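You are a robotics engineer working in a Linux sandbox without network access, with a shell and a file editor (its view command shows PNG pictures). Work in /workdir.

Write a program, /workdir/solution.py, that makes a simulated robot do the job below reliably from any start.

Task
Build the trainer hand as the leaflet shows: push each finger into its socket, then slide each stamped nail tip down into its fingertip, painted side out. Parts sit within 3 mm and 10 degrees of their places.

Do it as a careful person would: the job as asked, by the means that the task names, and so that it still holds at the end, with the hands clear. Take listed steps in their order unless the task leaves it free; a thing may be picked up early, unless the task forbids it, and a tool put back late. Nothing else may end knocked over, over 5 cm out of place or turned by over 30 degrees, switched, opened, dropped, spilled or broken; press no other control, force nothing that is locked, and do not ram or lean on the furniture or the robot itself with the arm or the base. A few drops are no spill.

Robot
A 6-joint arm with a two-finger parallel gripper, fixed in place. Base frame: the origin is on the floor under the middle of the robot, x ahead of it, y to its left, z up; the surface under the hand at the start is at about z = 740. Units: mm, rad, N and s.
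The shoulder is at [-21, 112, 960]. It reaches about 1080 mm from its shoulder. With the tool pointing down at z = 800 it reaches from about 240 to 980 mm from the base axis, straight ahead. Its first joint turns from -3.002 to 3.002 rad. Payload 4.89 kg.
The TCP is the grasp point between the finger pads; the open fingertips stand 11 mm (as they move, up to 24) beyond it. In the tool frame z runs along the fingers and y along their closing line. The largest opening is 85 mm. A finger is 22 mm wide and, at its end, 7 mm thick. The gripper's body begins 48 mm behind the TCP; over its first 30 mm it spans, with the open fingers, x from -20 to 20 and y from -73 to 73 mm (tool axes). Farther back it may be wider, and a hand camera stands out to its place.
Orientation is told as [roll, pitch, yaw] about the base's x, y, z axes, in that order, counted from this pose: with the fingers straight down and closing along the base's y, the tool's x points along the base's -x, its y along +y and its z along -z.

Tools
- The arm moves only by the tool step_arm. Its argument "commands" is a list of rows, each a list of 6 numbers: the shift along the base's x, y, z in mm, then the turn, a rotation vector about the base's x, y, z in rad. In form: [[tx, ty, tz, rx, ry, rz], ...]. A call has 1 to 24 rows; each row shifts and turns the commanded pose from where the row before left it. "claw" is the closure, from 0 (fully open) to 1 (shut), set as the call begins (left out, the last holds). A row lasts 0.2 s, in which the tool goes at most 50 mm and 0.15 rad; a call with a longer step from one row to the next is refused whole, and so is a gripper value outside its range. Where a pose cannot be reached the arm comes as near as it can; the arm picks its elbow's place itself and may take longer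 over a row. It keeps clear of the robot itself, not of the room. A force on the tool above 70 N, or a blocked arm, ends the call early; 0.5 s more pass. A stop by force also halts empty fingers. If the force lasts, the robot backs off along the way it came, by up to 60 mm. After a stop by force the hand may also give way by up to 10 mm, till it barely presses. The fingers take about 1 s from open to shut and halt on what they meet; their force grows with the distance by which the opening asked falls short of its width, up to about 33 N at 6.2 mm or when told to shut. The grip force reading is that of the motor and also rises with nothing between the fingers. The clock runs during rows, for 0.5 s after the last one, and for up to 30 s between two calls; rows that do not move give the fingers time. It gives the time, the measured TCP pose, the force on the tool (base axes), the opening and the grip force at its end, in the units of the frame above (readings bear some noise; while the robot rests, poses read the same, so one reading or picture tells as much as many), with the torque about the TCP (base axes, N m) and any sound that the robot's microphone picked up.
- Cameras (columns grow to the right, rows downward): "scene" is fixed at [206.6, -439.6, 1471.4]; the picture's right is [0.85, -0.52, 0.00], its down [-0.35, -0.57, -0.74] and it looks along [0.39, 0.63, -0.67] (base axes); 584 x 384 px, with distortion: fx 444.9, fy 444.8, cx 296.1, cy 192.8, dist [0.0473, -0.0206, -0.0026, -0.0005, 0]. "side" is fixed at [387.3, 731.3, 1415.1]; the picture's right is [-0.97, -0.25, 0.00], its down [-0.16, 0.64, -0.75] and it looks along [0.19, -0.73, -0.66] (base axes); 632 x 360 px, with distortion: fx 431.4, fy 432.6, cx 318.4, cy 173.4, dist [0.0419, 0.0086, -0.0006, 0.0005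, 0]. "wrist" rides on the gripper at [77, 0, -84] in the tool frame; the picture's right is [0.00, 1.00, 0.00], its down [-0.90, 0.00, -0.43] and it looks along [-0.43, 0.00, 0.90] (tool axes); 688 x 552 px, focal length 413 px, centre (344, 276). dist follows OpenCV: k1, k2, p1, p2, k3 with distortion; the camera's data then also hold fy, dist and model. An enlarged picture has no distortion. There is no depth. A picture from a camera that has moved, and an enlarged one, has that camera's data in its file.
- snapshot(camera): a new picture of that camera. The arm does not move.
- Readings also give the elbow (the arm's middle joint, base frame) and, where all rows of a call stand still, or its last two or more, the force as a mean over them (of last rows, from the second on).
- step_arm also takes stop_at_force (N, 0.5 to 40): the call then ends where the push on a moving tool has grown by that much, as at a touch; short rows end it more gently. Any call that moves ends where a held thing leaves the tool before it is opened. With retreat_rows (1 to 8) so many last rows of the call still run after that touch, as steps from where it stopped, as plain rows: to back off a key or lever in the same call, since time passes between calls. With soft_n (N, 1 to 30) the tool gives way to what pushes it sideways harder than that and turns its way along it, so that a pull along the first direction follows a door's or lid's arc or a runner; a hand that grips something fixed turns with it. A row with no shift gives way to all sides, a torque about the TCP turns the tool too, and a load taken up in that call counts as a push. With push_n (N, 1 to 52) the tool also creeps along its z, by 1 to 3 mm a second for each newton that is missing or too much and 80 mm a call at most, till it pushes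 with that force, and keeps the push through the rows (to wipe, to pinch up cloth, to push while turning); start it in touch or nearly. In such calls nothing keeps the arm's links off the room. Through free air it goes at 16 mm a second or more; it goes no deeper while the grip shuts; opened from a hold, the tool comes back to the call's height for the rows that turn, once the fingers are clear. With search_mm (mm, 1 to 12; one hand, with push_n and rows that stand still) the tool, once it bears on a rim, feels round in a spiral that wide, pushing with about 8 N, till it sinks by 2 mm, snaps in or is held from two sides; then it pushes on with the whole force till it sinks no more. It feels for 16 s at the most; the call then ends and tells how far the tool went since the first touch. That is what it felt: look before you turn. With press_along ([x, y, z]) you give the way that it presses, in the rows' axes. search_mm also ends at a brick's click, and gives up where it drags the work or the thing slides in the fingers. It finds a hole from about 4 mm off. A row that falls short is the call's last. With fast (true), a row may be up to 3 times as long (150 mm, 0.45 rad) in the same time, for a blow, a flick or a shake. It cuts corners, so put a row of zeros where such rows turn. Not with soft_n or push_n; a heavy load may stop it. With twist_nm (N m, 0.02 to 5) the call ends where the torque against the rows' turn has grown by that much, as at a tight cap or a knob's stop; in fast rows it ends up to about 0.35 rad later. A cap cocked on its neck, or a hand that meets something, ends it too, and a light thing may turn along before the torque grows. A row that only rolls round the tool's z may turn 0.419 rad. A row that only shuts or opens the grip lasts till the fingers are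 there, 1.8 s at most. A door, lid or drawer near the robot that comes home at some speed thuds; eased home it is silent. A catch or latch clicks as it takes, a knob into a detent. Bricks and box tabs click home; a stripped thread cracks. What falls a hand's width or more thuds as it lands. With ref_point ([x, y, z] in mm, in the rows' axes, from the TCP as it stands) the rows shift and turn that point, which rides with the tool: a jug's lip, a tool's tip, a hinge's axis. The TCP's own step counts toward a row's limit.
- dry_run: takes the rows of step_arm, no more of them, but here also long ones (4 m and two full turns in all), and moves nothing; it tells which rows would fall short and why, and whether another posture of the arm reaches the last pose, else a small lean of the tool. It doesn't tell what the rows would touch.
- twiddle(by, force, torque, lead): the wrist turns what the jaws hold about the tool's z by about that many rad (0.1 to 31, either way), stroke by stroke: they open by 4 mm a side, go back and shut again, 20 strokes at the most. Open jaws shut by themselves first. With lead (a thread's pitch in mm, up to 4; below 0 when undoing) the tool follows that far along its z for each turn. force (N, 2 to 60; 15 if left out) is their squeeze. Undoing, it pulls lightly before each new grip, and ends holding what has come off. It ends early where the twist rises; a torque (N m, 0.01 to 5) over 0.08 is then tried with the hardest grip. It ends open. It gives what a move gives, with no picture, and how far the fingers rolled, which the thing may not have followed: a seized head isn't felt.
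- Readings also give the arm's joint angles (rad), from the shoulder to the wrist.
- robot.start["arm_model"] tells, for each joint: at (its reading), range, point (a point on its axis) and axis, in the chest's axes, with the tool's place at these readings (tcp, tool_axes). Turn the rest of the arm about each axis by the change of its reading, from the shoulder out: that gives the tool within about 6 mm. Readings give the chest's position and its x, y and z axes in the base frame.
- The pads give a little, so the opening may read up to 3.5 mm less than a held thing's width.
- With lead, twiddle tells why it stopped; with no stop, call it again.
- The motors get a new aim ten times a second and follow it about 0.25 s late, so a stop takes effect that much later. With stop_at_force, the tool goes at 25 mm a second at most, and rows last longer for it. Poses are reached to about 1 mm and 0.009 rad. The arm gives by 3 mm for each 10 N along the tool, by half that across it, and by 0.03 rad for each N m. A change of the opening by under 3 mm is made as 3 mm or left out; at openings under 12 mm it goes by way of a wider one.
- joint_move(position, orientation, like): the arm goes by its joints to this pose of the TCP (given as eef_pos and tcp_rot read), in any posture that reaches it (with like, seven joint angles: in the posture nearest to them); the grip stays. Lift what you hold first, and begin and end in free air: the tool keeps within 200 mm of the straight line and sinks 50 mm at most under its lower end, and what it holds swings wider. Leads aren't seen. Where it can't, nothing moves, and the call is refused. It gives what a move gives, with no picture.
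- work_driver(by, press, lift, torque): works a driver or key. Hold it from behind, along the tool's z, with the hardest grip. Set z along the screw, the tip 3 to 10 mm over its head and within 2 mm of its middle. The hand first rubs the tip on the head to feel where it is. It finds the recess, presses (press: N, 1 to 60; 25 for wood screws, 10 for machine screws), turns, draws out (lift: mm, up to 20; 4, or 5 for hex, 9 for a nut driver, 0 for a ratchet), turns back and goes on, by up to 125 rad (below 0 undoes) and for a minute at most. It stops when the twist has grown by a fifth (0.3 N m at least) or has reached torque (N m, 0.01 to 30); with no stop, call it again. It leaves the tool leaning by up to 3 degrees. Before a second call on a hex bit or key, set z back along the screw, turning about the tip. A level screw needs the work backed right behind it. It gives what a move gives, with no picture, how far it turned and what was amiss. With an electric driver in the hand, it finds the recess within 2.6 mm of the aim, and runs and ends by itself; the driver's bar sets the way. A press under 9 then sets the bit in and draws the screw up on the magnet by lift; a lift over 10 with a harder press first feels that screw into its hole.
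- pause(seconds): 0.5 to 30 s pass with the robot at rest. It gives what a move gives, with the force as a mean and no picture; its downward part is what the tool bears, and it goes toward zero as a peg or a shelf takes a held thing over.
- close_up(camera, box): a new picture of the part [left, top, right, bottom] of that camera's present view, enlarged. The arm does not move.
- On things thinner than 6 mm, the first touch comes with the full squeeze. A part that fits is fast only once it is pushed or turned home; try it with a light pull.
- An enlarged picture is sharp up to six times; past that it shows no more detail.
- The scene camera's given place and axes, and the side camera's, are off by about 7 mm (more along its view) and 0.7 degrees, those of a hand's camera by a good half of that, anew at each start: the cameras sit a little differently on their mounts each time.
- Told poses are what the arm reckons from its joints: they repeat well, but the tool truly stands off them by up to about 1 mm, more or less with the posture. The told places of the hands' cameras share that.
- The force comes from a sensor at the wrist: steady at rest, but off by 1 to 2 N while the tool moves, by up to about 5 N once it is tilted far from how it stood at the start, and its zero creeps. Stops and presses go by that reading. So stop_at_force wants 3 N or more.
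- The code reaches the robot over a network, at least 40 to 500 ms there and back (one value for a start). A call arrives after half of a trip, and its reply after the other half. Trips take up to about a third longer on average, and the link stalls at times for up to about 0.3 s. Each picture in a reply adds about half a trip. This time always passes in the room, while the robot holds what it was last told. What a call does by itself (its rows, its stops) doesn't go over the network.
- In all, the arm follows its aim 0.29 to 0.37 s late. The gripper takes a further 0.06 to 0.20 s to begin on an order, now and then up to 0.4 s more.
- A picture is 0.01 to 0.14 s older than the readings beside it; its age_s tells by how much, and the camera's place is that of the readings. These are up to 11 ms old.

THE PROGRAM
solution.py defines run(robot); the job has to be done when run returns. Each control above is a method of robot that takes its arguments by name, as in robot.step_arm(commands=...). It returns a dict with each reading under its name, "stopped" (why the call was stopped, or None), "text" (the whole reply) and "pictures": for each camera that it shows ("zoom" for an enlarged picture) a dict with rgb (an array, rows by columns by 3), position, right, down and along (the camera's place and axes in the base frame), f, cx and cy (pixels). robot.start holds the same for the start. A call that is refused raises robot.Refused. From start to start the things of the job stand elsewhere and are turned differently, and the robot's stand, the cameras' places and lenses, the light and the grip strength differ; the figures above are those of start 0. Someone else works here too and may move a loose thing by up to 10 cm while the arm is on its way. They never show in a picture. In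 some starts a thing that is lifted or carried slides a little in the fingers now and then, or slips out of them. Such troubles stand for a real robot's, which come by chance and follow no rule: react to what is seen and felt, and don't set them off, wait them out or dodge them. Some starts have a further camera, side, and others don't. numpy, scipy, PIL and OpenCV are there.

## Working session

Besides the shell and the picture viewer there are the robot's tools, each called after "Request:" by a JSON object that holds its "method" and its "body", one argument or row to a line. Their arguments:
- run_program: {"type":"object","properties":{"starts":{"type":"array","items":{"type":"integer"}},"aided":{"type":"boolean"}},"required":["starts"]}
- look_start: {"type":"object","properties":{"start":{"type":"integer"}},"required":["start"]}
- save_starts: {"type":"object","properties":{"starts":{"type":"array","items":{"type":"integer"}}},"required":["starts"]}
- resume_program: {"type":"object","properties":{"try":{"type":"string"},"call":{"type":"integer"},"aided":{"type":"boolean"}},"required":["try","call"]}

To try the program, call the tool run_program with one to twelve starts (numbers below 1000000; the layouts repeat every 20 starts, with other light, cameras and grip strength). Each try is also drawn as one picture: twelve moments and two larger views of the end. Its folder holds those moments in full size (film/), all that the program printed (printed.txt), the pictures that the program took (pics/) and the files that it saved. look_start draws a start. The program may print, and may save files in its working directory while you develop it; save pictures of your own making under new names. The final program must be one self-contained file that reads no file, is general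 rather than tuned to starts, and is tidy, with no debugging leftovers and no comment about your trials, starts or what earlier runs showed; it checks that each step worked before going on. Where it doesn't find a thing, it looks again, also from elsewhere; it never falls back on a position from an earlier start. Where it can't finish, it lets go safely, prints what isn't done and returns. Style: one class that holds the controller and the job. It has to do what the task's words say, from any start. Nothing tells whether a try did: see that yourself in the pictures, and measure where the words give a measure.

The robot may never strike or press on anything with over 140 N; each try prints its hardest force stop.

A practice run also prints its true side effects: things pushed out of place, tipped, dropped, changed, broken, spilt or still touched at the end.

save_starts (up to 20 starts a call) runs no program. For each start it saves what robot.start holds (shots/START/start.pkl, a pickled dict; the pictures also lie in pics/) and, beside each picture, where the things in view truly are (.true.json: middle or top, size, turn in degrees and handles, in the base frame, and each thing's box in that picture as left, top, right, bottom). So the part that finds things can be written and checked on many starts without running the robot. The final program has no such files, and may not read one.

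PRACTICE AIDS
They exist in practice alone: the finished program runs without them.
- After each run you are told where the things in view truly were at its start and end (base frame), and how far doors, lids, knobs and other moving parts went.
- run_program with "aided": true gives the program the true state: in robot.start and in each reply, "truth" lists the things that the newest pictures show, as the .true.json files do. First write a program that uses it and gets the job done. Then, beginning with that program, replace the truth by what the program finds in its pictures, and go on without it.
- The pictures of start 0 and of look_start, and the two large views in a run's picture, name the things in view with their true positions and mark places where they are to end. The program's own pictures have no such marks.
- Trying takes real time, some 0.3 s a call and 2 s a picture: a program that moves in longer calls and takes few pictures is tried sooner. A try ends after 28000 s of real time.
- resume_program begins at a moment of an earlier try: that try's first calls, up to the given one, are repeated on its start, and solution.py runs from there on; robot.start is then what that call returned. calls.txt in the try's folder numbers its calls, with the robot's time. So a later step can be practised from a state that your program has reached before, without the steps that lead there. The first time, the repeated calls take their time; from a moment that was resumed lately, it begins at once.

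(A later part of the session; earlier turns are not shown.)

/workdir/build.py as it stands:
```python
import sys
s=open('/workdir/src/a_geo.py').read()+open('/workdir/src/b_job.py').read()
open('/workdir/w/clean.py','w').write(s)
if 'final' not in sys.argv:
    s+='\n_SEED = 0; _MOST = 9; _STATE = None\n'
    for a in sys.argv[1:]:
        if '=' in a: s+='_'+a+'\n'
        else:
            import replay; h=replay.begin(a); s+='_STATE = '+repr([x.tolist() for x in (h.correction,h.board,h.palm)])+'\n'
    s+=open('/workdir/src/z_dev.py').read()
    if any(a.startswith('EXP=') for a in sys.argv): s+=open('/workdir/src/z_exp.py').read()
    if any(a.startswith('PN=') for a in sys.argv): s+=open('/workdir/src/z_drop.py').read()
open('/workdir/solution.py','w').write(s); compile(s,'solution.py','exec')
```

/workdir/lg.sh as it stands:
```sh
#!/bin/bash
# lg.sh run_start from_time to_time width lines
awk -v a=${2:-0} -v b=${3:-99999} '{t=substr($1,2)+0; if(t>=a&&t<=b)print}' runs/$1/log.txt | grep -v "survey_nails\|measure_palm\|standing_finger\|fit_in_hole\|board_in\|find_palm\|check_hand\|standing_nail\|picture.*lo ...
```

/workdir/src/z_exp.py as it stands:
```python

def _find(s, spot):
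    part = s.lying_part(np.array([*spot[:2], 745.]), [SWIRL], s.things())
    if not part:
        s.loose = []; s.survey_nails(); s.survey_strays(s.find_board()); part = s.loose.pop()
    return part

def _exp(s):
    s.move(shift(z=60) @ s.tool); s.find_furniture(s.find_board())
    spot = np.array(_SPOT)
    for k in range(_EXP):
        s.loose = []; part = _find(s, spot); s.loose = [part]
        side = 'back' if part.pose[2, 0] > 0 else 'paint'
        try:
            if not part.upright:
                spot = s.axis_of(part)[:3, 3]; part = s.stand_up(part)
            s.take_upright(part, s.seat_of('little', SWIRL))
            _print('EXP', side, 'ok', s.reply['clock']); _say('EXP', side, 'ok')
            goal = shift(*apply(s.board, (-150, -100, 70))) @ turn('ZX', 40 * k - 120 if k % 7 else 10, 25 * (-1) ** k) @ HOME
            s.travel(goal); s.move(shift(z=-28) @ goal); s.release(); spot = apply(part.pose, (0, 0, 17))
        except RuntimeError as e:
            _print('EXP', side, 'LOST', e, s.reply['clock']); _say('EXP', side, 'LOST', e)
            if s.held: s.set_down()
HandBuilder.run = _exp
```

Request:
{"method": "resume_program", "body": {
  "try": "025_start49",
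  "call": 323
}}

```text
start 49: the program ran to its end; ended at 888 s after 134 calls; force stops 0; side effects: none; picture: runs/027_start49/film.png
truly, at the start (base frame, mm): trainer long finger middle [625.0, 264.0, 798.0], turned -76.0 degrees; trainer thumb middle [580.0, 194.0, 758.0], turned 171.0 degrees; trainer medium finger middle [625.0, 180.0, 791.0], turned -112.0 degrees; trainer little finger middle [625.0, 138.0, 784.0], turned -82.0 degrees; trainer medium finger middle [625.0, 96.0, 791.0], turned -65.0 degrees; blue swirl nail tip middle [623.0, -131.0, 765.0], turned -90.0 degrees; white snowflake nail tip middle [623.0, -173.0, 765.0], turned -90.0 degrees; blue swirl nail tip middle [623.0, -215.0, 765.0], turned -90.0 degrees; teal penguin nail tip middle [623.0, -257.0, 765.0], turned -90.0 degrees; blue swirl nail tip middle [623.0, -299.0, 765.0], turned -90.0 degrees; trainer palm middle [645.0, -19.0, 798.0], turned -90.0 degrees; blue parts board middle [645.0, -20.0, 752.0], turned -90.0 degrees
truly, at the end (base frame, mm): trainer long finger middle [645.0, -12.0, 882.0], turned -90.0 degrees; trainer thumb middle [646.0, 44.0, 829.0], turned -90.0 degrees; trainer medium finger middle [646.0, -38.0, 875.0], turned -90.0 degrees; trainer little finger middle [645.0, -64.0, 868.0], turned -90.0 degrees; trainer medium finger middle [645.0, 14.0, 875.0], turned -90.0 degrees; blue swirl nail tip middle [640.0, 14.0, 920.0], turned -90.0 degrees; white snowflake nail tip middle [640.0, -38.0, 920.0], turned -90.0 degrees; blue swirl nail tip middle [640.0, -12.0, 934.0], turned -90.0 degrees; teal penguin nail tip middle [640.0, 44.0, 862.0], turned -91.0 degrees; blue swirl nail tip middle [647.0, -291.0, 757.0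], turned -65.0 degrees; trainer palm middle [645.0, -19.0, 798.0], turned -90.0 degrees; blue parts board middle [645.0, -20.0, 752.0], turned -90.0 degrees
Setback: the blue swirl nail tip is not where it was put
Not done: the blue swirl nail tip (little)
clock 888.5 real 419 cpu 65 pictures 42
```

```bash
cd /workdir && ./lg.sh 027_start49 600 690 260 18
```

```text
[611]    best lying_part blue swirl nail tip [ 630.77 -295.74  766.7 ] 0.65
[611]    fit lying_part blue swirl nail tip [3, 4] [-0.09  0.   -0.03  0.08 -0.01] 0.65 28
[611] survey [645.36 -18.62 748.44] 0.1 [645.36 -23.49 748.57] -0.2 [('blue s', [-2.0, -270.0, 10.0], 28, -29, -0.9)] missing []
[611] drag [ 653.14 -283.56  777.61] [ 0.  0. -1.] [0. 1. 0.] [35.    6.96  0.  ]
[622]    feel 4 stopped in row 11: F [ 653.75 -284.    783.96] [0.8, 0.4, 1.7] 0.0 foot 
[627]    text [ 671.35 -280.5   772.06] [-3.6, 1.1, 5.3] clock: 627.2 eef_pos: [671.0, -281.3, 772.0] tcp_rot: [0.0, 0.0, -0.002] wrist_force: [-3.6, 1.1, 5.3] ft_torque: [-0.04, -0.03, -0.02] opening: 0.0 grasp_force: 15.0 joint angles: [-0.632, 0.703, 0.0
[631]    text [ 688.75 -276.9   772.16] [-4.9, 1.3, 6.0] clock: 631.2 eef_pos: [688.4, -277.7, 772.1] tcp_rot: [0.0, 0.0, -0.002] wrist_force: [-4.9, 1.3, 6.0] ft_torque: [-0.07, 0.15, 0.01] opening: 0.0 grasp_force: 15.7 joint angles: [-0.611, 0.73, 0.0, 1
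[635] !! Setback: the blue swirl nail tip is not where it was put
[656]    best lying_part blue swirl nail tip [ 630.87 -295.6   766.76] 0.67
[656]    fit lying_part blue swirl nail tip [9, 10] [-0.03 -0.01 -0.02 -0.01  0.01] 0.67 31
[656] survey [645.55 -18.74 748.44] 0.1 [645.28 -23.57 748.51] -0.3 [('blue s', [-2.0, -270.0, 10.0], 28, -28, -0.9)] missing []
[656] drag [ 653.52 -283.48  778.03] [ 0.  0. -1.] [0. 1. 0.] [35.    6.96  0.  ]
[666]    feel 4 stopped in row 12: F [ 653.99 -283.86  783.54] [1.2, 0.5, 2.2] 0.0 foot 
[672]    text [ 672.39 -280.06  772.14] [-0.2, -0.1, 0.9] clock: 671.8 eef_pos: [672.1, -280.9, 772.1] tcp_rot: [0.004, 0.005, 0.002] wrist_force: [-0.2, -0.1, 0.9] ft_torque: [0.0, -0.02, 0.03] opening: 0.0 grasp_force: 17.6 joint angles: [-0.63, 0.707, 0.0
[676]    text [ 688.39 -276.96  772.14] [-5.6, 1.1, 6.9] clock: 675.9 eef_pos: [688.1, -277.8, 772.1] tcp_rot: [0.004, 0.005, 0.002] wrist_force: [-5.6, 1.1, 6.9] ft_torque: [-0.08, 0.02, 0.01] opening: 0.0 grasp_force: 14.5 joint angles: [-0.613, 0.731, 0.
[679] !! Setback: the blue swirl nail tip is not where it was put
```

```bash
cd /workdir && python build.py 025_start42 SEED=6
```

```text
(no output)
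```

Request:
{"method": "resume_program", "body": {
  "try": "025_start42",
  "call": 270
}}

```text
start 42: the program ran to its end; ended at 1099 s after 255 calls; force stops 0; side effects: none; picture: runs/028_start42/film.png
truly, at the start (base frame, mm): trainer long finger middle [575.0, 414.0, 798.0], turned -76.0 degrees; trainer thumb middle [519.0, 344.0, 758.0], turned -134.0 degrees; trainer medium finger middle [575.0, 330.0, 791.0], turned -112.0 degrees; trainer little finger middle [575.0, 288.0, 784.0], turned -82.0 degrees; trainer medium finger middle [575.0, 246.0, 791.0], turned -65.0 degrees; blue swirl nail tip middle [573.0, 19.0, 765.0], turned -90.0 degrees; white snowflake nail tip middle [573.0, -23.0, 765.0], turned -90.0 degrees; blue swirl nail tip middle [573.0, -65.0, 765.0], turned -90.0 degrees; teal penguin nail tip middle [573.0, -107.0, 765.0], turned -90.0 degrees; blue swirl nail tip middle [573.0, -149.0, 765.0], turned -90.0 degrees; trainer palm middle [595.0, 131.0, 798.0], turned -90.0 degrees; blue parts board middle [595.0, 130.0, 752.0], turned -90.0 degrees
truly, at the end (base frame, mm): trainer long finger middle [596.0, 138.0, 882.0], turned -90.0 degrees; trainer thumb middle [595.0, 194.0, 829.0], turned -90.0 degrees; trainer medium finger middle [595.0, 112.0, 875.0], turned -90.0 degrees; trainer little finger middle [595.0, 87.0, 868.0], turned -90.0 degrees; trainer medium finger middle [596.0, 163.0, 875.0], turned -90.0 degrees; blue swirl nail tip middle [590.0, 163.0, 920.0], turned -89.0 degrees; white snowflake nail tip middle [590.0, 112.0, 920.0], turned -90.0 degrees; blue swirl nail tip middle [590.0, 138.0, 934.0], turned -90.0 degrees; teal penguin nail tip middle [610.0, -93.0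, 750.0], turned 138.0 degrees; blue swirl nail tip middle [590.0, 86.0, 906.0], turned -90.0 degrees; trainer palm middle [595.0, 131.0, 798.0], turned -90.0 degrees; blue parts board middle [595.0, 130.0, 752.0], turned -90.0 degrees; trainer hand leaflet middle [863.0, 81.0, 873.0], turned -102.0 degrees
Setback: there is no room to stand the teal penguin nail tip up
Setback: no teal penguin nail tip is to be seen
Setback: the jaws missed the teal penguin nail tip
Setback: no teal penguin nail tip is to be seen
Setback: the jaws missed the teal penguin nail tip
Not done: the teal penguin nail tip (thumb)
clock 1099.3 real 1355 cpu 52 pictures 72
```

```bash
cd /workdir && ls && cat lg.sh && ./lg.sh 028_start42 585 900 200 90
```

```text
at.sh
base.py
build.py
dev.py
ed.py
lay.py
lg.sh
mont.py
off.py
pics
replay.py
runs
shots
solution.py
src
start0
w
#!/bin/bash
# lg.sh run_start from_time to_time width lines
awk -v a=${2:-0} -v b=${3:-99999} '{t=substr($1,2)+0; if(t>=a&&t<=b)print}' runs/$1/log.txt | grep -v "survey_nails\|measure_palm\|standing_finger\|fit_in_hole\|board_in\|find_palm\|check_hand\|standing_nail\|picture.*look\|fit check_grip" | sed 's/the force on the tool changed by as much as was asked; the commanded pose now lies on the row.s line, as far along as the tool got/F/' | cut -c1-${4:-200} | head -${5:-40}
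[598]    best lying_part teal penguin nail tip [589.36 -98.64 750.98] 0.69
[598]    fit lying_part teal penguin nail tip [3, 4] [ 0.06  0.    0.02 -0.05  0.18] 0.7 50
[598] survey [593.84 127.98 747.71] 0.1 [594.31 123.66 747.61] 0.1 [('teal p', [11.0, -219.0, 2.0], 26, 0, 1.0)] missing []
[598] drag [604.39 -91.28 773.95] [ 0.  0. -1.] [0. 1. 0.] [20.    3.98  0.  ]
[611]    feel 4 stopped in row 15: F [605.05 -91.09 775.02] [0.5, 0.1, 0.9] 0.0 foot 
[617]    text [624.15 -88.29 774.12] [-0.5, -1.1, 5.7] clock: 616.9 eef_pos: [624.5, -87.3, 774.0] tcp_rot: [-0.002, 0.002, 0.0] wrist_force: [-0.5, -1.1, 5.7] ft_torque: [-0.02, 0.04, 0.01] opening: 
[618]    text [625.75 -87.19 773.92] [-1.8, 0.0, 6.0] clock: 618.2 eef_pos: [626.1, -86.2, 773.8] tcp_rot: [-0.002, 0.003, 0.0] wrist_force: [-1.8, 0.0, 6.0] ft_torque: [-0.04, 0.14, 0.01] opening: 0.
[625]    best lying_part teal penguin nail tip [ 590.3  -100.33  749.82] 0.69
[625]    fit lying_part teal penguin nail tip [5, 6] [-0.09 -0.01  0.01 -0.03  0.02] 0.69 39
[625] drag [603.03 -92.17 773.3 ] [ 0.  0. -1.] [0. 1. 0.] [20.    3.98  0.  ]
[637]    feel 4 stopped in row 15: F [602.38 -92.19 775.01] [0.2, -0.2, 0.9] 0.0 foot 
[643]    text [622.88 -88.99 774.51] [0.6, 0.6, 8.2] clock: 643.1 eef_pos: [623.2, -88.0, 774.5] tcp_rot: [0.002, -0.005, 0.0] wrist_force: [0.6, 0.6, 8.2] ft_torque: [0.0, -0.04, 0.0] opening: 0.0 gr
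[644]    text [623.68 -88.89 774.01] [-2.3, -0.7, 5.6] clock: 644.5 eef_pos: [624.0, -87.9, 774.0] tcp_rot: [0.002, 0.002, 0.0] wrist_force: [-2.3, -0.7, 5.6] ft_torque: [-0.01, 0.04, 0.03] opening: 0
[651]    best lying_part teal penguin nail tip [ 592.73 -103.44  751.49] 0.73
[651]    fit lying_part teal penguin nail tip [7, 8] [-0.23 -0.02 -0.03 -0.01 -0.62] 0.72 44
[651] drag [605.26 -93.13 774.6 ] [ 0.  0. -1.] [0. 1. 0.] [20.    3.98  0.  ]
[664]    feel 4 stopped in row 16: F [605.61 -93.   774.96] [0.1, -0.2, 1.2] 0.0 foot 
[669]    text [624.21 -89.7  774.16] [-1.0, -0.4, 5.7] clock: 669.4 eef_pos: [624.5, -88.7, 774.2] tcp_rot: [0.003, 0.002, -0.002] wrist_force: [-1.0, -0.4, 5.7] ft_torque: [-0.04, 0.1, 0.02] opening:
[671]    text [625.71 -89.9  773.96] [-1.4, -0.3, 5.7] clock: 670.7 eef_pos: [626.0, -88.9, 774.0] tcp_rot: [0.003, 0.002, -0.002] wrist_force: [-1.4, -0.3, 5.7] ft_torque: [-0.07, 0.13, 0.03] opening
[677]    best lying_part teal penguin nail tip [ 595.51 -105.44  751.89] 0.72
[677]    fit lying_part teal penguin nail tip [9, 10] [ 0.07  0.01  0.03  0.07 -0.56] 0.72 43
[677] drag [608.23 -93.38 774.74] [ 0.  0. -1.] [0. 1. 0.] [20.    3.98  0.  ]
[690]    feel 4 stopped in row 16: F [608.   -93.31 775.04] [-0.2, -0.6, 0.8] 0.0 foot 
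[696]    text [627.3  -90.81 773.94] [-1.6, -1.2, 5.3] clock: 695.5 eef_pos: [627.6, -89.8, 774.0] tcp_rot: [0.005, 0.005, 0.0] wrist_force: [-1.6, -1.2, 5.3] ft_torque: [0.08, 0.09, 0.01] opening: 0.
[697]    text [629.7  -89.61 773.74] [-1.5, -1.3, 4.2] clock: 696.9 eef_pos: [630.0, -88.6, 773.8] tcp_rot: [0.003, 0.007, 0.0] wrist_force: [-1.5, -1.3, 4.2] ft_torque: [0.0, 0.04, 0.03] opening: 0.0
[704]    best lying_part teal penguin nail tip [ 598.82 -106.87  751.13] 0.72
[704]    fit lying_part teal penguin nail tip [11, 12] [-0.07 -0.01 -0.04  0.01 -0.36] 0.73 44
[704] !! Setback: there is no room to stand the teal penguin nail tip up
[726]    best lying_part white snowflake nail tip [ 598.67 -106.7   750.41] 0.72
[726]    fit lying_part white snowflake nail tip [16, 17] [-0.13 -0.01 -0.   -0.01 -0.5 ] 0.72 51
[758] survey [594.09 127.76 747.71] 0.1 [594.42 123.43 747.41] 0.1 [('white ', [16.0, -222.0, 1.0], 48, 1, 1.0)] missing ['teal p']
[758] !! Setback: no teal penguin nail tip is to be seen
[780]    best lying_part teal penguin nail tip [ 598.59 -107.    752.1 ] 0.74
[780]    fit lying_part teal penguin nail tip [29, 30] [ 0.08  0.01  0.01  0.06 -0.6 ] 0.74 55
[780] survey [594.11 128.32 747.71] 0.1 [594.65 123.58 747.59] 0.1 [('teal p', [16.0, -223.0, 3.0], 48, -1, 1.0)] missing []
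[789] picture 31 take_lying [ 641.58 -122.3   801.08]
[789]    fit take_lying teal penguin nail tip [31] [ 0.51 -0.02  0.09] 0.82 32
[796]    feel 3.5 stopped in row 20: F [ 623.63 -105.61  772.05] [-3.0, 0.0, 2.7] 40.7 foot 
[802] !! Setback: the jaws missed the teal penguin nail tip
[825]    best lying_part teal penguin nail tip [ 598.59 -106.88  751.88] 0.74
[825]    fit lying_part teal penguin nail tip [35, 36] [ 0.09  0.01  0.01  0.11 -0.85] 0.74 55
[825] survey [594.27 127.96 747.71] 0.1 [594.51 123.34 747.46] 0.1 [('teal p', [15.0, -222.0, 2.0], 48, -1, 1.0)] missing []
[834] picture 37 take_lying [ 641.43 -122.27  801.15]
[834]    fit take_lying teal penguin nail tip [37] [ 0.27 -0.07  0.16] 0.82 32
[841]    feel 3.5 stopped in row 20: F [ 623.04 -105.63  772.16] [-3.4, -0.7, 3.1] 41.4 foot 
[847] !! Setback: the jaws missed the teal penguin nail tip
[870]    best lying_part white snowflake nail tip [ 598.68 -106.81  751.61] 0.72
[870]    fit lying_part white snowflake nail tip [41, 42] [ 0.07  0.    0.01  0.06 -0.61] 0.72 52
```

```bash
cd /workdir && cat src/a_geo.py | head -300
```

```text
"""Builds the trainer hand: five fingers into the palm, then five nail tips into the fingers.

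Things are located by fitting the edges of simple models to the wrist camera's pictures. The same
models keep the gripper clear of its surroundings. Poses are 4 x 4 matrices, lengths are in mm.
"""
from collections import Counter
from functools import lru_cache
from itertools import product
from types import SimpleNamespace as Record

import cv2
import numpy as np
from numpy.linalg import inv, norm
from scipy.spatial import ConvexHull
from scipy.spatial.transform import Rotation


# ---------------------------------------------------------------- poses

def pose(rotation=np.eye(3), place=(0, 0, 0)):
    matrix = np.eye(4)
    matrix[:3, :3], matrix[:3, 3] = rotation, place
    return matrix


def shift(x=0, y=0, z=0):
    return pose(place=(x, y, z))


def turn(axes, *degrees):
    return pose(Rotation.from_euler(axes, np.squeeze(degrees), degrees=True).as_matrix())


def twist(six):
    """A shift (mm) and a rotation vector (rad) as a pose."""
    return pose(cv2.Rodrigues(np.array(six[3:], float))[0], six[:3])


def untwist(matrix):
    return np.r_[matrix[:3, 3], Rotation.from_matrix(matrix[:3, :3]).as_rotvec()]


def apply(matrix, points):
    return np.asarray(points, float) @ matrix[:3, :3].T + matrix[:3, 3]


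def heading(vector):
    return np.degrees(np.arctan2(vector[1], vector[0]))


def wrap(degrees):
    return (degrees + 180) % 360 - 180


# ---------------------------------------------------------------- models

# What marks an edge: the change of (L, a, b) towards its inside, and the worth of any other change.
ANY, DARK, SKIN, BLUE = (0, 0, 0, .7), (-1, 0, 0, .1), (0, 2.5, 0, .5), (0, 0, -1, .2)
UP = (0, 0, 1)


def solid(points, cue=None):
    """A convex body. With a cue, its outline is looked for in pictures."""
    points = np.asarray(points, float)
    hull = ConvexHull(points)
    ends = points[hull.simplices[:, [0, 1, 1, 2, 2, 0]].reshape(-1, 2)]
    dots = (ends[:, :1] + np.linspace(0, 1, 25)[:, None] * (ends[:, 1:] - ends[:, :1])).reshape(-1, 3)
    dots = dots[np.unique(np.round(dots / 2.5), axis=0, return_index=True)[1]]
    centre = (points.min(0) + points.max(0)) / 2
    return Record(corners=points[hull.vertices], planes=np.unique(hull.equations.round(4), axis=0),
                  dots=np.vstack([dots, points]), centre=centre,
                  radius=norm(points - centre, axis=1).max(), cue=cue)


def box(xs, ys, zs, cue=None):
    return solid([(x, y, z) for x in xs for y in ys for z in zs], cue)


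def level(outline, z, x=0, y=0):
    return np.c_[np.asarray(outline, float) + (x, y), np.full(len(outline), z)]


def oval(half_x, half_y, power=3, count=24):
    angles = np.arange(count) * 2 * np.pi / count
    unit = np.c_[np.cos(angles), np.sin(angles)]
    return np.sign(unit) * np.abs(unit) ** (2 / power) * (half_x, half_y)


def rounded(half_x, half_y, radius):
    """A rectangle with round corners, anticlockwise."""
    return np.array([((half_x - radius) * sx + radius * np.cos(a), (half_y - radius) * sy + radius * np.sin(a))
                     for k, (sx, sy) in enumerate([(1, 1), (-1, 1), (-1, -1), (1, -1)])
                     for a in np.linspace(k, k + 1, 5 if radius else 1) * np.pi / 2])


def block(half_x, half_y, radius, foot, height, cue):
    """An upright block with round corners and a slightly bevelled top."""
    x, y, z = foot
    return solid(np.vstack([level(rounded(half_x - inset, half_y - inset, radius), z + rise, x, y)
                            for rise, inset in [(0, 0), (height - .8, 0), (height, .8)]]), cue)


def polygon(radius, sides):
    angles = (np.arange(sides) + .5) * 2 * np.pi / sides
    return radius / np.cos(np.pi / sides) * np.c_[np.cos(angles), np.sin(angles)]


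def keyed(radius, flat):
    """The D section of pegs and sockets, flat towards +x."""
    ring = polygon(radius, 12)[1:-1]
    ring[0] += (ring[1] - ring[0]) * (flat - ring[0, 0]) / (ring[1, 0] - ring[0, 0])
    ring[-1] = ring[0] * (1, -1)
    return ring


def creases(points, facing=UP, cue=ANY, closed=True, sunk=False):
    """Edges through the points, seen from the side they face, with their inside on the left.

    Sunk edges lie at the foot of a bevel, and so face their inside as well.
    """
    starts = np.asarray(points, float)
    starts, ends = (starts, np.roll(starts, -1, 0)) if closed else (starts[:-1], starts[1:])
    facings = np.tile(facing, (len(starts), 1))
    if sunk:
        facings = .7 * (facings + np.cross(facing, ends - starts) / norm(ends - starts, axis=1)[:, None])
    return list(np.c_[starts, ends, facings, np.tile(cue, (len(starts), 1))])


def model(solids, lines=(), **facts):
    return Record(solids=solids, lines=np.reshape(lines, (-1, 13)), **facts)


PEG, NAIL_LENGTH, NAIL_THICKNESS, SLOT_DEPTH, SLOT_WALL = 16, 34, 3.1, 15, -3.3


def finger_model(name, length, half_x, half_y):
    """The origin is the foot of the peg, z runs to the tip, and the slot opens towards -x."""
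    top, wall, bulk = PEG + length, SLOT_WALL, half_x - 8.5
    rings = [(PEG, .7, .7, .7), (PEG + .8, 0, 0, 0)] + [
        (top - depth, back * (1 + .2 * bulk), front * (1 + .6 * bulk), side) for depth, back, front, side in
        [(8, 0, 0, 0), (5, .65, .35, .05), (3.5, 1.3, .5, .25), (2, 2.5, .75, .5), (1, 3.65, 1.05, .7),
         (0, 6.7, 1.65, 1.2)]]
    body = [level(oval(half_x - (back + front) / 2, .985 * half_y - side), z, x=(front - back) / 2)
            for z, back, front, side in rings]
    peg = [level(keyed(4.5, 2.6), 0), level(keyed(5.5, 3.5), 1.2), level(keyed(5.5, 3.5), PEG)]
    mouth = [(wall - 2.8, -4.65), (wall - 1.8, -6.85), (wall, -6.85), (wall, 6.85), (wall - 1.8, 6.85),
             (wall - 2.8, 4.65)]
    bevel = [(wall - 2, -7.45), (wall + .6, -7.45), (wall + .6, 7.45), (wall - 2, 7.45)]
    window = [(.8, 4.65, 1.5), (.3, 4.65, 12), (.1, 3.4, 14.5), (0, 1.5, 15.5)]
    window = [(x - half_x, side * y, top - depth)
              for side in (-1, 1) for x, y, depth in window[::-side]]
    lines = (creases(level(mouth, top - .6), cue=DARK, closed=False, sunk=True) + creases(level(bevel, top), closed=False)
             + creases(window[::-1], facing=(-1, 0, 0), cue=DARK, closed=False))
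    return model([solid(np.vstack(body), SKIN), solid(np.vstack(peg), ANY)], lines, name=name, nail=False,
                 top=top, waist=(top + PEG) / 2, half=(half_x, half_y), depth=PEG, held_length=25)


def nail_model(name):
    """The origin is the middle of the foot, z runs to the free edge, and the paint faces -x."""
    rings = [(0, 4.2, 2), (1.5, 5.5, 2.6), (4.5, 6.5, 3.1), (21, 6.5, 3.1), (30, 5.5, 3), (33, 4.7, 2.6),
             (NAIL_LENGTH, 3.9, 2.1)]
    points = [(NAIL_THICKNESS / 2 - rise * crown, across * half, z) for z, half, crown in rings
              for across, rise in [(-1, 0), (-1, .42), (-.5, .83), (0, 1), (.5, .83), (1, .42), (1, 0)]]
    return model([solid(points, ANY)], name=name, nail=True, top=NAIL_LENGTH, waist=NAIL_LENGTH / 2,
                 half=(NAIL_THICKNESS / 2, 6.5), depth=SLOT_DEPTH, held_length=15)


LONG = finger_model('long finger', 84, 8.5, 10)
MEDIUM = finger_model('medium finger', 70, 8.5, 10)
LITTLE = finger_model('little finger', 56, 8, 9.5)
THUMB = finger_model('thumb', 46, 10, 11.5)
FINGERS = [LONG, MEDIUM, LITTLE, THUMB]
NAILS = [nail_model(f'{paint} nail tip') for paint in ('blue swirl', 'white snowflake', 'teal penguin')]
SWIRL, SNOWFLAKE, PENGUIN = NAILS

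# The leaflet, in the order of its steps: place, finger, nail tip, and the socket's mouth on the palm.
LEAFLET = [('index', MEDIUM, SWIRL, (0, 38.34, 100)), ('thumb', THUMB, PENGUIN, (0, 68.9, 66)),
           ('middle', LONG, SWIRL, (0, 12.78, 100)), ('ring', MEDIUM, SNOWFLAKE, (0, -12.78, 100)),
           ('little', LITTLE, SWIRL, (0, -38.34, 100))]
KINDS, SOCKETS = ({row[0]: row[column] for row in LEAFLET} for column in (1, 3))
JOB = [(row[0], row[column]) for column in (1, 2) for row in LEAFLET]


BASE_HALF, BASE_RADIUS = (50, 75), 18


def palm_model():
    """The origin lies under the middle of the four finger sockets; the thumb is towards +y."""
    body = [level(oval(x, y, 3.5), z) for x, y, z in [(16, 27, 12), (16, 46, 62), (15.5, 51.5, 85), (13, 50.5, 100)]]
    ball = [level(oval(10, 10, 2), 28, y=28), level(oval(13, 13, 2), 54, y=67), level(oval(12, 12.5, 2), 66, y=68.9)]
    lines = []
    for *_, (x, y, z) in LEAFLET:
        lines += creases(level(keyed(7.28, 5.27), z, x, y)) + creases(level(keyed(5.72, 3.7), z - 1.45, x, y), cue=DARK, sunk=True)
    return model([block(*BASE_HALF, BASE_RADIUS, (0, 5, 0), 12, DARK), solid(np.vstack(body)), solid(np.vstack(ball))], lines)


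BOARD_HALF, BOARD_THICKNESS = (80, 310), 8
HOLES = [(-20, y, 16) for y in (116, 158, 200, 242, 284)]
SLOTS = [(-21.8, y, 11) for y in (-111, -153, -195, -237, -279)]


def board_model():
    """The origin is the middle of the plate's top; the finger rack is towards +y."""
    solids = [block(*BOARD_HALF, 8, (0, 0, -BOARD_THICKNESS), BOARD_THICKNESS, BLUE),
              block(17, 102.5, 0, (-20, 200, 0), 16, ANY), block(13, 102, 0, (-20, -195, 0), 11, ANY)]
    lines = []
    for x, y, z in HOLES:
        lines += creases(level(polygon(6, 8), z - 1, x, y), cue=DARK, sunk=True)
    for x, y, z in SLOTS:
        lines += creases(level(rounded(3, 7.9, 0), z, x, y), cue=DARK)
    return model(solids, lines)


PALM, BOARD = palm_model(), board_model()

HOME = pose(np.diag([-1., 1, -1]))                       # the tool pointing down
MOUNT = shift(76.9, 0, -84.6) @ turn('ZX', 90, -25.5)    # the wrist camera on the tool, as drawn


def fingertip(opening):
    """How far the pads' ends stand beyond the TCP."""
    return np.sqrt(63 ** 2 - (opening / 2 - 5.7) ** 2) - 39.6


def jaw_model():
    """One jaw. The origin is the middle of the pad's end on its gripping face, y points outwards."""
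    face = [(-11, -37.5), (11, -37.5)] + [(x, z - 11) for x, z in rounded(11, 11, 3)[:10]]
    pad = solid([(x, y, z) for x, z in face for y in (0, 6.5)], ANY)
    lines = [line for side in (-1, 1) for line in
             creases([(11 * side, 1.55, -3), (11 * side, 1.55, -37.5), (11 * side, 6.5, -37.5)], (side, 0, 0), closed=False)]
    return model([pad, box((-7, 7), (6.5, 12.5), (-39, -6.5)), box((-13.5, 13.5), (1, 31), (-55, -39))], lines)


JAW = jaw_model()
LINKS = model([box((-19.5, 19.5), (-42, 42), (-100, -49)), box((-54, -31), (-20, 20), (-120, -82)),
               solid(np.vstack([level(polygon(38, 12), z) for z in (-190, -100)])),
               solid(np.vstack([level(polygon(55, 12), z) for z in (-300, -190)]))])
CAMERA = model([box((62, 97), (-14, 14), (-115, -82))])
WRIST, UPPER_ARM, FOREARM, ARM_OFFSET = 242, 425, 392, 134
WRIST_LINK, CROSS_LINK, FOREARM_LINK = (model([solid(np.vstack([level(polygon(56, 12), z) for z in ends]))])
                                        for ends in [(-100, 60), (-190, 60), (-45, 250)])


def jaw_poses(opening):
    return [turn('z', side) @ shift(0, opening / 2 + .1, fingertip(opening)) for side in (0, 180)]


@lru_cache
def gripper(opening):
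    """The gripper as (model, pose in the tool frame) pairs, without the camera."""
    def bar(half_x, ends):
        return solid([(x, y + dy, z + dz) for x in (-half_x, half_x) for y, z in ends for dy, dz in polygon(6, 8)])

    half, tip = opening / 2, fingertip(opening)
    bars = model([bar(13.5, [(half + 24.5, tip - 50), (55 + .1 * opening, -63 - .3 * opening)]),
                  bar(19.5, [(half + 7.5, tip - 44.5), (13.2, -77.5)])])
    return ([(JAW, jaw) for jaw in jaw_poses(opening)]
            + [(bars, np.eye(4)), (bars, turn('z', 180)), (LINKS, np.eye(4))])


def pointing(direction, place):
    """A pose at this place whose z runs in this direction."""
    slope = np.degrees(np.arctan2(norm(direction[:2]), direction[2]))
    return shift(*place) @ turn('ZY', heading(direction), slope)


def arm(tool, shoulder):
    """The wrist's links and the forearm, as (model, pose) pairs, when the tool is at this pose."""
    wrist = apply(tool, (0, 0, -WRIST)) - shoulder
    plane = turn('z', heading(wrist) - np.degrees(np.arcsin(min(1, ARM_OFFSET / norm(wrist[:2])))))
    left = plane[:3, 1]
    forward = np.cross(tool[:3, 2], left)
    joint = wrist - 100 * forward / norm(forward)
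    out, _, up = apply(inv(plane), joint)
    span = np.hypot(out, up)
    slope = np.arctan2(up, out) - np.arccos(np.clip((FOREARM ** 2 + span ** 2 - UPPER_ARM ** 2) / (2 * FOREARM * span), -1, 1))
    return [(WRIST_LINK, pointing(forward, shoulder + wrist)), (CROSS_LINK, pointing(left, shoulder + joint)),
            (FOREARM_LINK, pointing(apply(plane, (-np.cos(slope), 0, -np.sin(slope))), shoulder + joint - ARM_OFFSET * left))]


def carried(matrix, things):
    return [(shape, matrix @ place) for shape, place in things]


def standing_out(things, height):
    """The things, less those of their solids that do not reach above this height."""
    return [(model([body for body in shape.solids if apply(place, body.corners)[:, 2].max() > height]), place)
            for shape, place in things]


def clearance(movers, things, enough=25):
    """The least gap between two lists of (model, pose) pairs, up to `enough`."""
    def reach_in(a, b, b_from_a):
        return (apply(b_from_a, a.dots) @ b.planes[:, :3].T + b.planes[:, 3]).max(1).min()

    least = enough
    for shape, place in movers:
        for other, other_place in things:
            relative = inv(other_place) @ place
            for a in shape.solids:
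```

```bash
cd /workdir && sed -n 300,540p src/a_geo.py
```

```text
            for a in shape.solids:
                centre = apply(relative, a.centre)
                for b in other.solids:
                    if (b.planes[:, :3] @ centre + b.planes[:, 3]).max() - a.radius < least:
                        least = min(least, reach_in(a, b, relative), reach_in(b, a, inv(relative)))
    return least


# ---------------------------------------------------------------- pictures

def project(view, points):
    """Pixels of points given in the camera's frame."""
    return points[..., :2] / np.maximum(points[..., 2:], 1) * view.focal + view.centre


def on_plane(view, pixels, height):
    """Where the rays through these pixels meet a level plane."""
    pixels = np.reshape(pixels, (-1, 2))
    rays = np.c_[(pixels - view.centre) / view.focal, np.ones(len(pixels))] @ view.pose[:3, :3].T
    eye = view.pose[:3, 3]
    return eye + rays * (height - eye[2]) / np.minimum(rays[:, 2:], -.05)


def covered(view, things, grow=0):
    """The mask of the pixels that these things take up."""
    mask = np.zeros(view.lab.shape[:2], np.uint8)
    for shape, place in carried(inv(view.pose), things):
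        for body in shape.solids:
            points = apply(place, body.corners)
            points = points[points[:, 2] > 20]
            if len(points) > 2:
                hull = cv2.convexHull(project(view, points).round().astype(np.int32))
                cv2.fillConvexPoly(mask, hull, 1)
                cv2.polylines(mask, [hull], True, 1, 1 + int(min(200, 2 * grow * view.focal / points[:, 2].mean())))
    return mask > 0


def hidden(points, body, place, grow):
    """Which points (camera frame) lie behind the body, when that is grown by so much."""
    centre, ranges = apply(place, body.centre), norm(points, axis=1)
    near = norm(np.cross(points, centre), axis=1) < (body.radius + grow) * ranges
    result = np.zeros(len(points), bool)
    if near.any():
        normals = body.planes[:, :3] @ place[:3, :3].T
        slope = points[near] @ normals.T
        crossing = (normals @ place[:3, 3] - body.planes[:, 3] + grow) / np.where(slope == 0, 1e-9, slope)
        enter, leave = np.where(slope < 0, crossing, 0).max(1), np.where(slope >= 0, crossing, 2).min(1)
        result[near] = enter < np.minimum(leave, 1 - 2.5 / ranges[near])
    return result


def edge_points(view, shape, place, blockers):
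    """Points on the model's visible edges (model frame), their inward normals in the picture, their
    cues, and how many pixels apart they are."""
    eye = inv(place)[:3, 3]
    sight = eye - shape.lines[:, :3]
    lines = [shape.lines[(sight * shape.lines[:, 6:9]).sum(1) > .3 * norm(sight, axis=1)]]
    for body in shape.solids:
        corners = apply(place, body.corners)
        if body.cue and corners[:, 2].min() > 20:
            rim = cv2.convexHull(project(view, corners).astype(np.float32), clockwise=True, returnPoints=False)
            lines.append(np.array(creases(body.corners[rim[:, 0]], cue=body.cue)))
    lines = np.vstack(lines)
    span = project(view, apply(place, lines[:, 3:6])) - project(view, apply(place, lines[:, :3]))
    lengths = norm(span, axis=1) + 1e-9
    ends = np.cumsum(np.minimum(lengths, 6000))
    steps = np.arange(1, ends.max(initial=0), 3)
    line = np.searchsorted(ends, steps)
    share = (ends[line] - steps) / np.diff(ends, prepend=0)[line]
    points = lines[line, 3:6] + share[:, None] * (lines[line, :3] - lines[line, 3:6])
    seen = apply(place, points)
    pixels = project(view, seen)
    keep = ((pixels > 3) & (pixels < np.array(view.lab.shape[1::-1]) - 4)).all(1) & (seen[:, 2] > 20)
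    every = 1 + keep.sum() // 400
    keep &= np.arange(len(keep)) % every == 0
    for (other, other_place), grow in [((shape, place), -.2)] + [(thing, .6) for thing in blockers]:
        for body in other.solids:
            keep[keep] = ~hidden(seen[keep], body, other_place, grow)
    normals = span[line][:, ::-1] * (1, -1) / lengths[line, None]
    return points[keep], normals[keep], lines[line[keep], 9:], 3 * every


STEPS = np.arange(-16, 17)


def edge_evidence(view, pixels, normals, cues, stride):
    """Across each edge point, at STEPS times the stride: how clear an edge there is, and just where."""
    across = STEPS * stride[:, None]
    gap = np.maximum(1.2, .75 * stride)[:, None]
    change = 0
    for sign in (-1, 1):
        for aside in (-1.5, 0, 1.5):
            at = pixels[:, None] + (across + sign * gap)[..., None] * normals[:, None]
            at = (at + aside * normals[:, None, ::-1] * (1, -1)).astype(np.float32)
            change = change + sign / 3 * cv2.remap(view.lab, at, None, cv2.INTER_LINEAR, None, cv2.BORDER_REPLICATE)
    strength = np.maximum((change * cues[:, None, :3]).sum(2), cues[:, 3:] * norm(change, axis=2))
    before, after = np.roll(strength, 1, 1), np.roll(strength, -1, 1)
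    peak = (strength >= before) & (strength > after) & (abs(STEPS) < STEPS[-1])
    fine = np.where(peak, .5 * (before - after) / np.minimum(before - 2 * strength + after, -1e-6), 0)
    strength = np.maximum(strength - view.grain, 0)
    return peak * strength / (strength + 3), across + fine * stride[:, None]


def vote(evidence, slopes):
    """The parameters that bring most edge points onto evidence, by a random search from several seeds."""
    table = cv2.GaussianBlur(evidence, (9, 1), 1.6, borderType=cv2.BORDER_CONSTANT)
    table[:, [0, -1]] = 0
    random, rows, count = np.random.default_rng(0), np.arange(len(slopes)), slopes.shape[1]

    def worth(tries):
        cells = np.clip(tries @ slopes.T + STEPS[-1] + .5, 0, len(STEPS) - 1).astype(int)
        return table[rows, cells].mean(-1) * (1 - .01 * (tries ** 2).mean(-1))

    tries = random.normal(size=(1000, count)) * np.linspace(0, 2, 1000)[:, None] ** .5
    seeds = tries[np.argsort(-worth(tries))[:12]]
    for scatter in (1, .6, .3, .15):
        tries = seeds[:, None] + random.normal(size=(12, 40, count)) * np.linspace(0, scatter, 40)[:, None]
        seeds = tries[np.arange(12), worth(tries).argmax(1)]
    return seeds[worth(seeds).argmax()]


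def fit_edges(items, placing, spread, reaches):
    """Fits parameters, a priori zero give or take `spread`, to the edges in pictures.

    items: (view, model, blockers in the camera's frame); placing(parameters) gives each model's pose in
    its camera's frame. Edges are sought within each of `reaches` (mm) in turn, the first time by a vote.
    The result holds the parameters, how well the edges match (0 to 1), and their support: the length
    of those that were found less that of the others, which ranks rival models.
    """
    spread = np.asarray(spread, float)
    count = len(spread)
    state, match, support = np.zeros(count), 0, -np.inf
    for stage, reach in enumerate(reaches):
        places = placing(state * spread)
        nudged = [placing((state + .01 * unit) * spread) for unit in np.eye(count)]
        columns = []
        for k, (view, shape, blockers) in enumerate(items):
            points, normals, cues, spacing = edge_points(view, shape, places[k], blockers)
            if len(points):
                seen = apply(places[k], points)
                pixels, scale = project(view, seen), view.focal / seen[:, 2]
                slopes = [((project(view, apply(other[k], points)) - pixels) * normals).sum(1) / .01
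                          for other in nudged]
                stride = np.maximum(reach * scale / STEPS[-1], .4)
                columns.append((np.transpose(slopes), scale, spacing / scale, stride,
                                *edge_evidence(view, pixels, normals, cues, stride)))
        if not columns:
            return Record(values=state * spread, match=0, support=-np.inf)
        slopes, scale, length, stride, evidence, where = (np.concatenate(column) for column in zip(*columns))
        rows, step = np.arange(len(slopes)), np.zeros(count)
        if stage == 0:
            step = vote(evidence, slopes / stride[:, None])
        for narrow in (.26, .2, .2, .16, .14, .12):
            width = narrow * np.maximum(reach * scale, 5)
            pull = evidence * np.exp(-.5 * ((where - (slopes @ step)[:, None]) / width[:, None]) ** 2)
            best = pull.argmax(1)
            weights = .3 * (pull[rows, best] / width) ** 2
            step = np.linalg.solve(slopes.T @ (slopes * weights[:, None]) + np.eye(count),
                                   slopes.T @ (weights * where[rows, best]) - state)
        state = state + step
        miss = (where - (slopes @ step)[:, None]) / np.maximum(1.2, .3 * scale)[:, None]
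        matches = (evidence * np.exp(-.5 * miss ** 2)).max(1)
        match, support = matches.sum() / max(len(matches), 25), (matches - .45) @ length
    return Record(values=state * spread, match=match, support=support)


def fit_pose(views, shape, guess, spread, reaches, others=(), pivot=(0, 0, 0), riders=()):
    """Fits a model, with any that ride on it, near a guess. `spread` is in its frame, about the pivot."""
    spread = np.asarray(spread, float)
    free = spread > 0
    before, after = guess @ shift(*pivot), inv(shift(*pivot))
    group = [(shape, np.eye(4)), *riders]

    def placed(values):
        six = np.zeros(6)
        six[free] = values
        return before @ twist(six) @ after

    items, eyes, mounts = [], [], []
    for view, (k, (member, mount)) in product(views, enumerate(group)):
        eye = inv(view.pose)
        items.append((view, member, carried(eye, [*others, *view.hand, *carried(guess, group[:k] + group[k + 1:])])))
        eyes.append(eye)
        mounts.append(mount)
    eyes, mounts = np.array(eyes), np.array(mounts)
    result = fit_edges(items, lambda values: eyes @ placed(values) @ mounts, spread[free], reaches)
    result.shape, result.pose = shape, placed(result.values)
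    return result


def best(fits):
    return max(fits, key=lambda fit: fit.support)


def make_view(picture, correction, opening, tint=(0, 0)):
    """A wrist picture in Lab colours, with the camera's true pose and the gripper's parts.

    Its redness and yellowness count from `tint` and do not depend on how brightly a thing is lit.
    """
    axes = Rotation.from_matrix(np.c_[picture['right'], picture['down'], picture['along']])
    told = pose(axes.as_matrix(), picture['position'])
    lab = cv2.cvtColor(np.asarray(picture['rgb'], np.float32) / 255, cv2.COLOR_RGB2Lab)
    lab = cv2.GaussianBlur(lab, (0, 0), .8)
    tool = told @ inv(MOUNT)
    return Record(lab=lab, light=lab[..., 0], red=lab[..., 1] / (lab[..., 0] + 16) - tint[0],
                  yellow=lab[..., 2] / (lab[..., 0] + 16) - tint[1],
                  grain=np.median(norm(lab[:, 2:] - lab[:, :-2], axis=2)),
                  told=told, pose=told @ correction, tool=tool, opening=opening,
                  focal=picture['f'], centre=np.array([picture['cx'], picture['cy']]) - .5,
                  hand=carried(tool, gripper(round(opening))))


def blobs(mask, clean=3, most=8):
    """The pixels (column, row) of each patch in the mask, the largest first."""
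    mask = cv2.morphologyEx(mask.astype(np.uint8), cv2.MORPH_OPEN, np.ones((clean, clean)))
    count, labels, stats, _ = cv2.connectedComponentsWithStats(mask)
    return [np.argwhere(labels == k)[:, ::-1] for k in 1 + np.argsort(-stats[1:, cv2.CC_STAT_AREA])[:most]]


def rectangle(points):
    """The least rectangle round level points: its pose, with y along the longer side, and its two sides."""
    (x, y), sides, angle = cv2.minAreaRect(points[:, :2].astype(np.float32))
    angle += 90 * (sides[0] > sides[1])
    return shift(x, y, points[:, 2].mean()) @ turn('z', (angle + 90) % 180 - 90), min(sides), max(sides)


def base_along(outline):
    """The level pose of the palm's base whose rim takes in most of an outline, parts of it being hidden."""
    choices = []
    for yaw, *sides in product(range(0, 180, 3), (-1, 1), (-1, 1)):
        points = apply(turn('z', -yaw), outline)[:, :2]
        centre = (np.percentile(points * sides, 92, axis=0) - BASE_HALF) * sides
        beyond = abs(points - centre) - BASE_HALF + BASE_RADIUS
        off_rim = norm(np.maximum(beyond, 0), axis=1) - BASE_RADIUS
        choices.append((np.exp(-(off_rim / 3) ** 2).sum(), yaw, *centre))
    _, yaw, x, y = max(choices)
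    return turn('z', yaw) @ shift(x, y)
```

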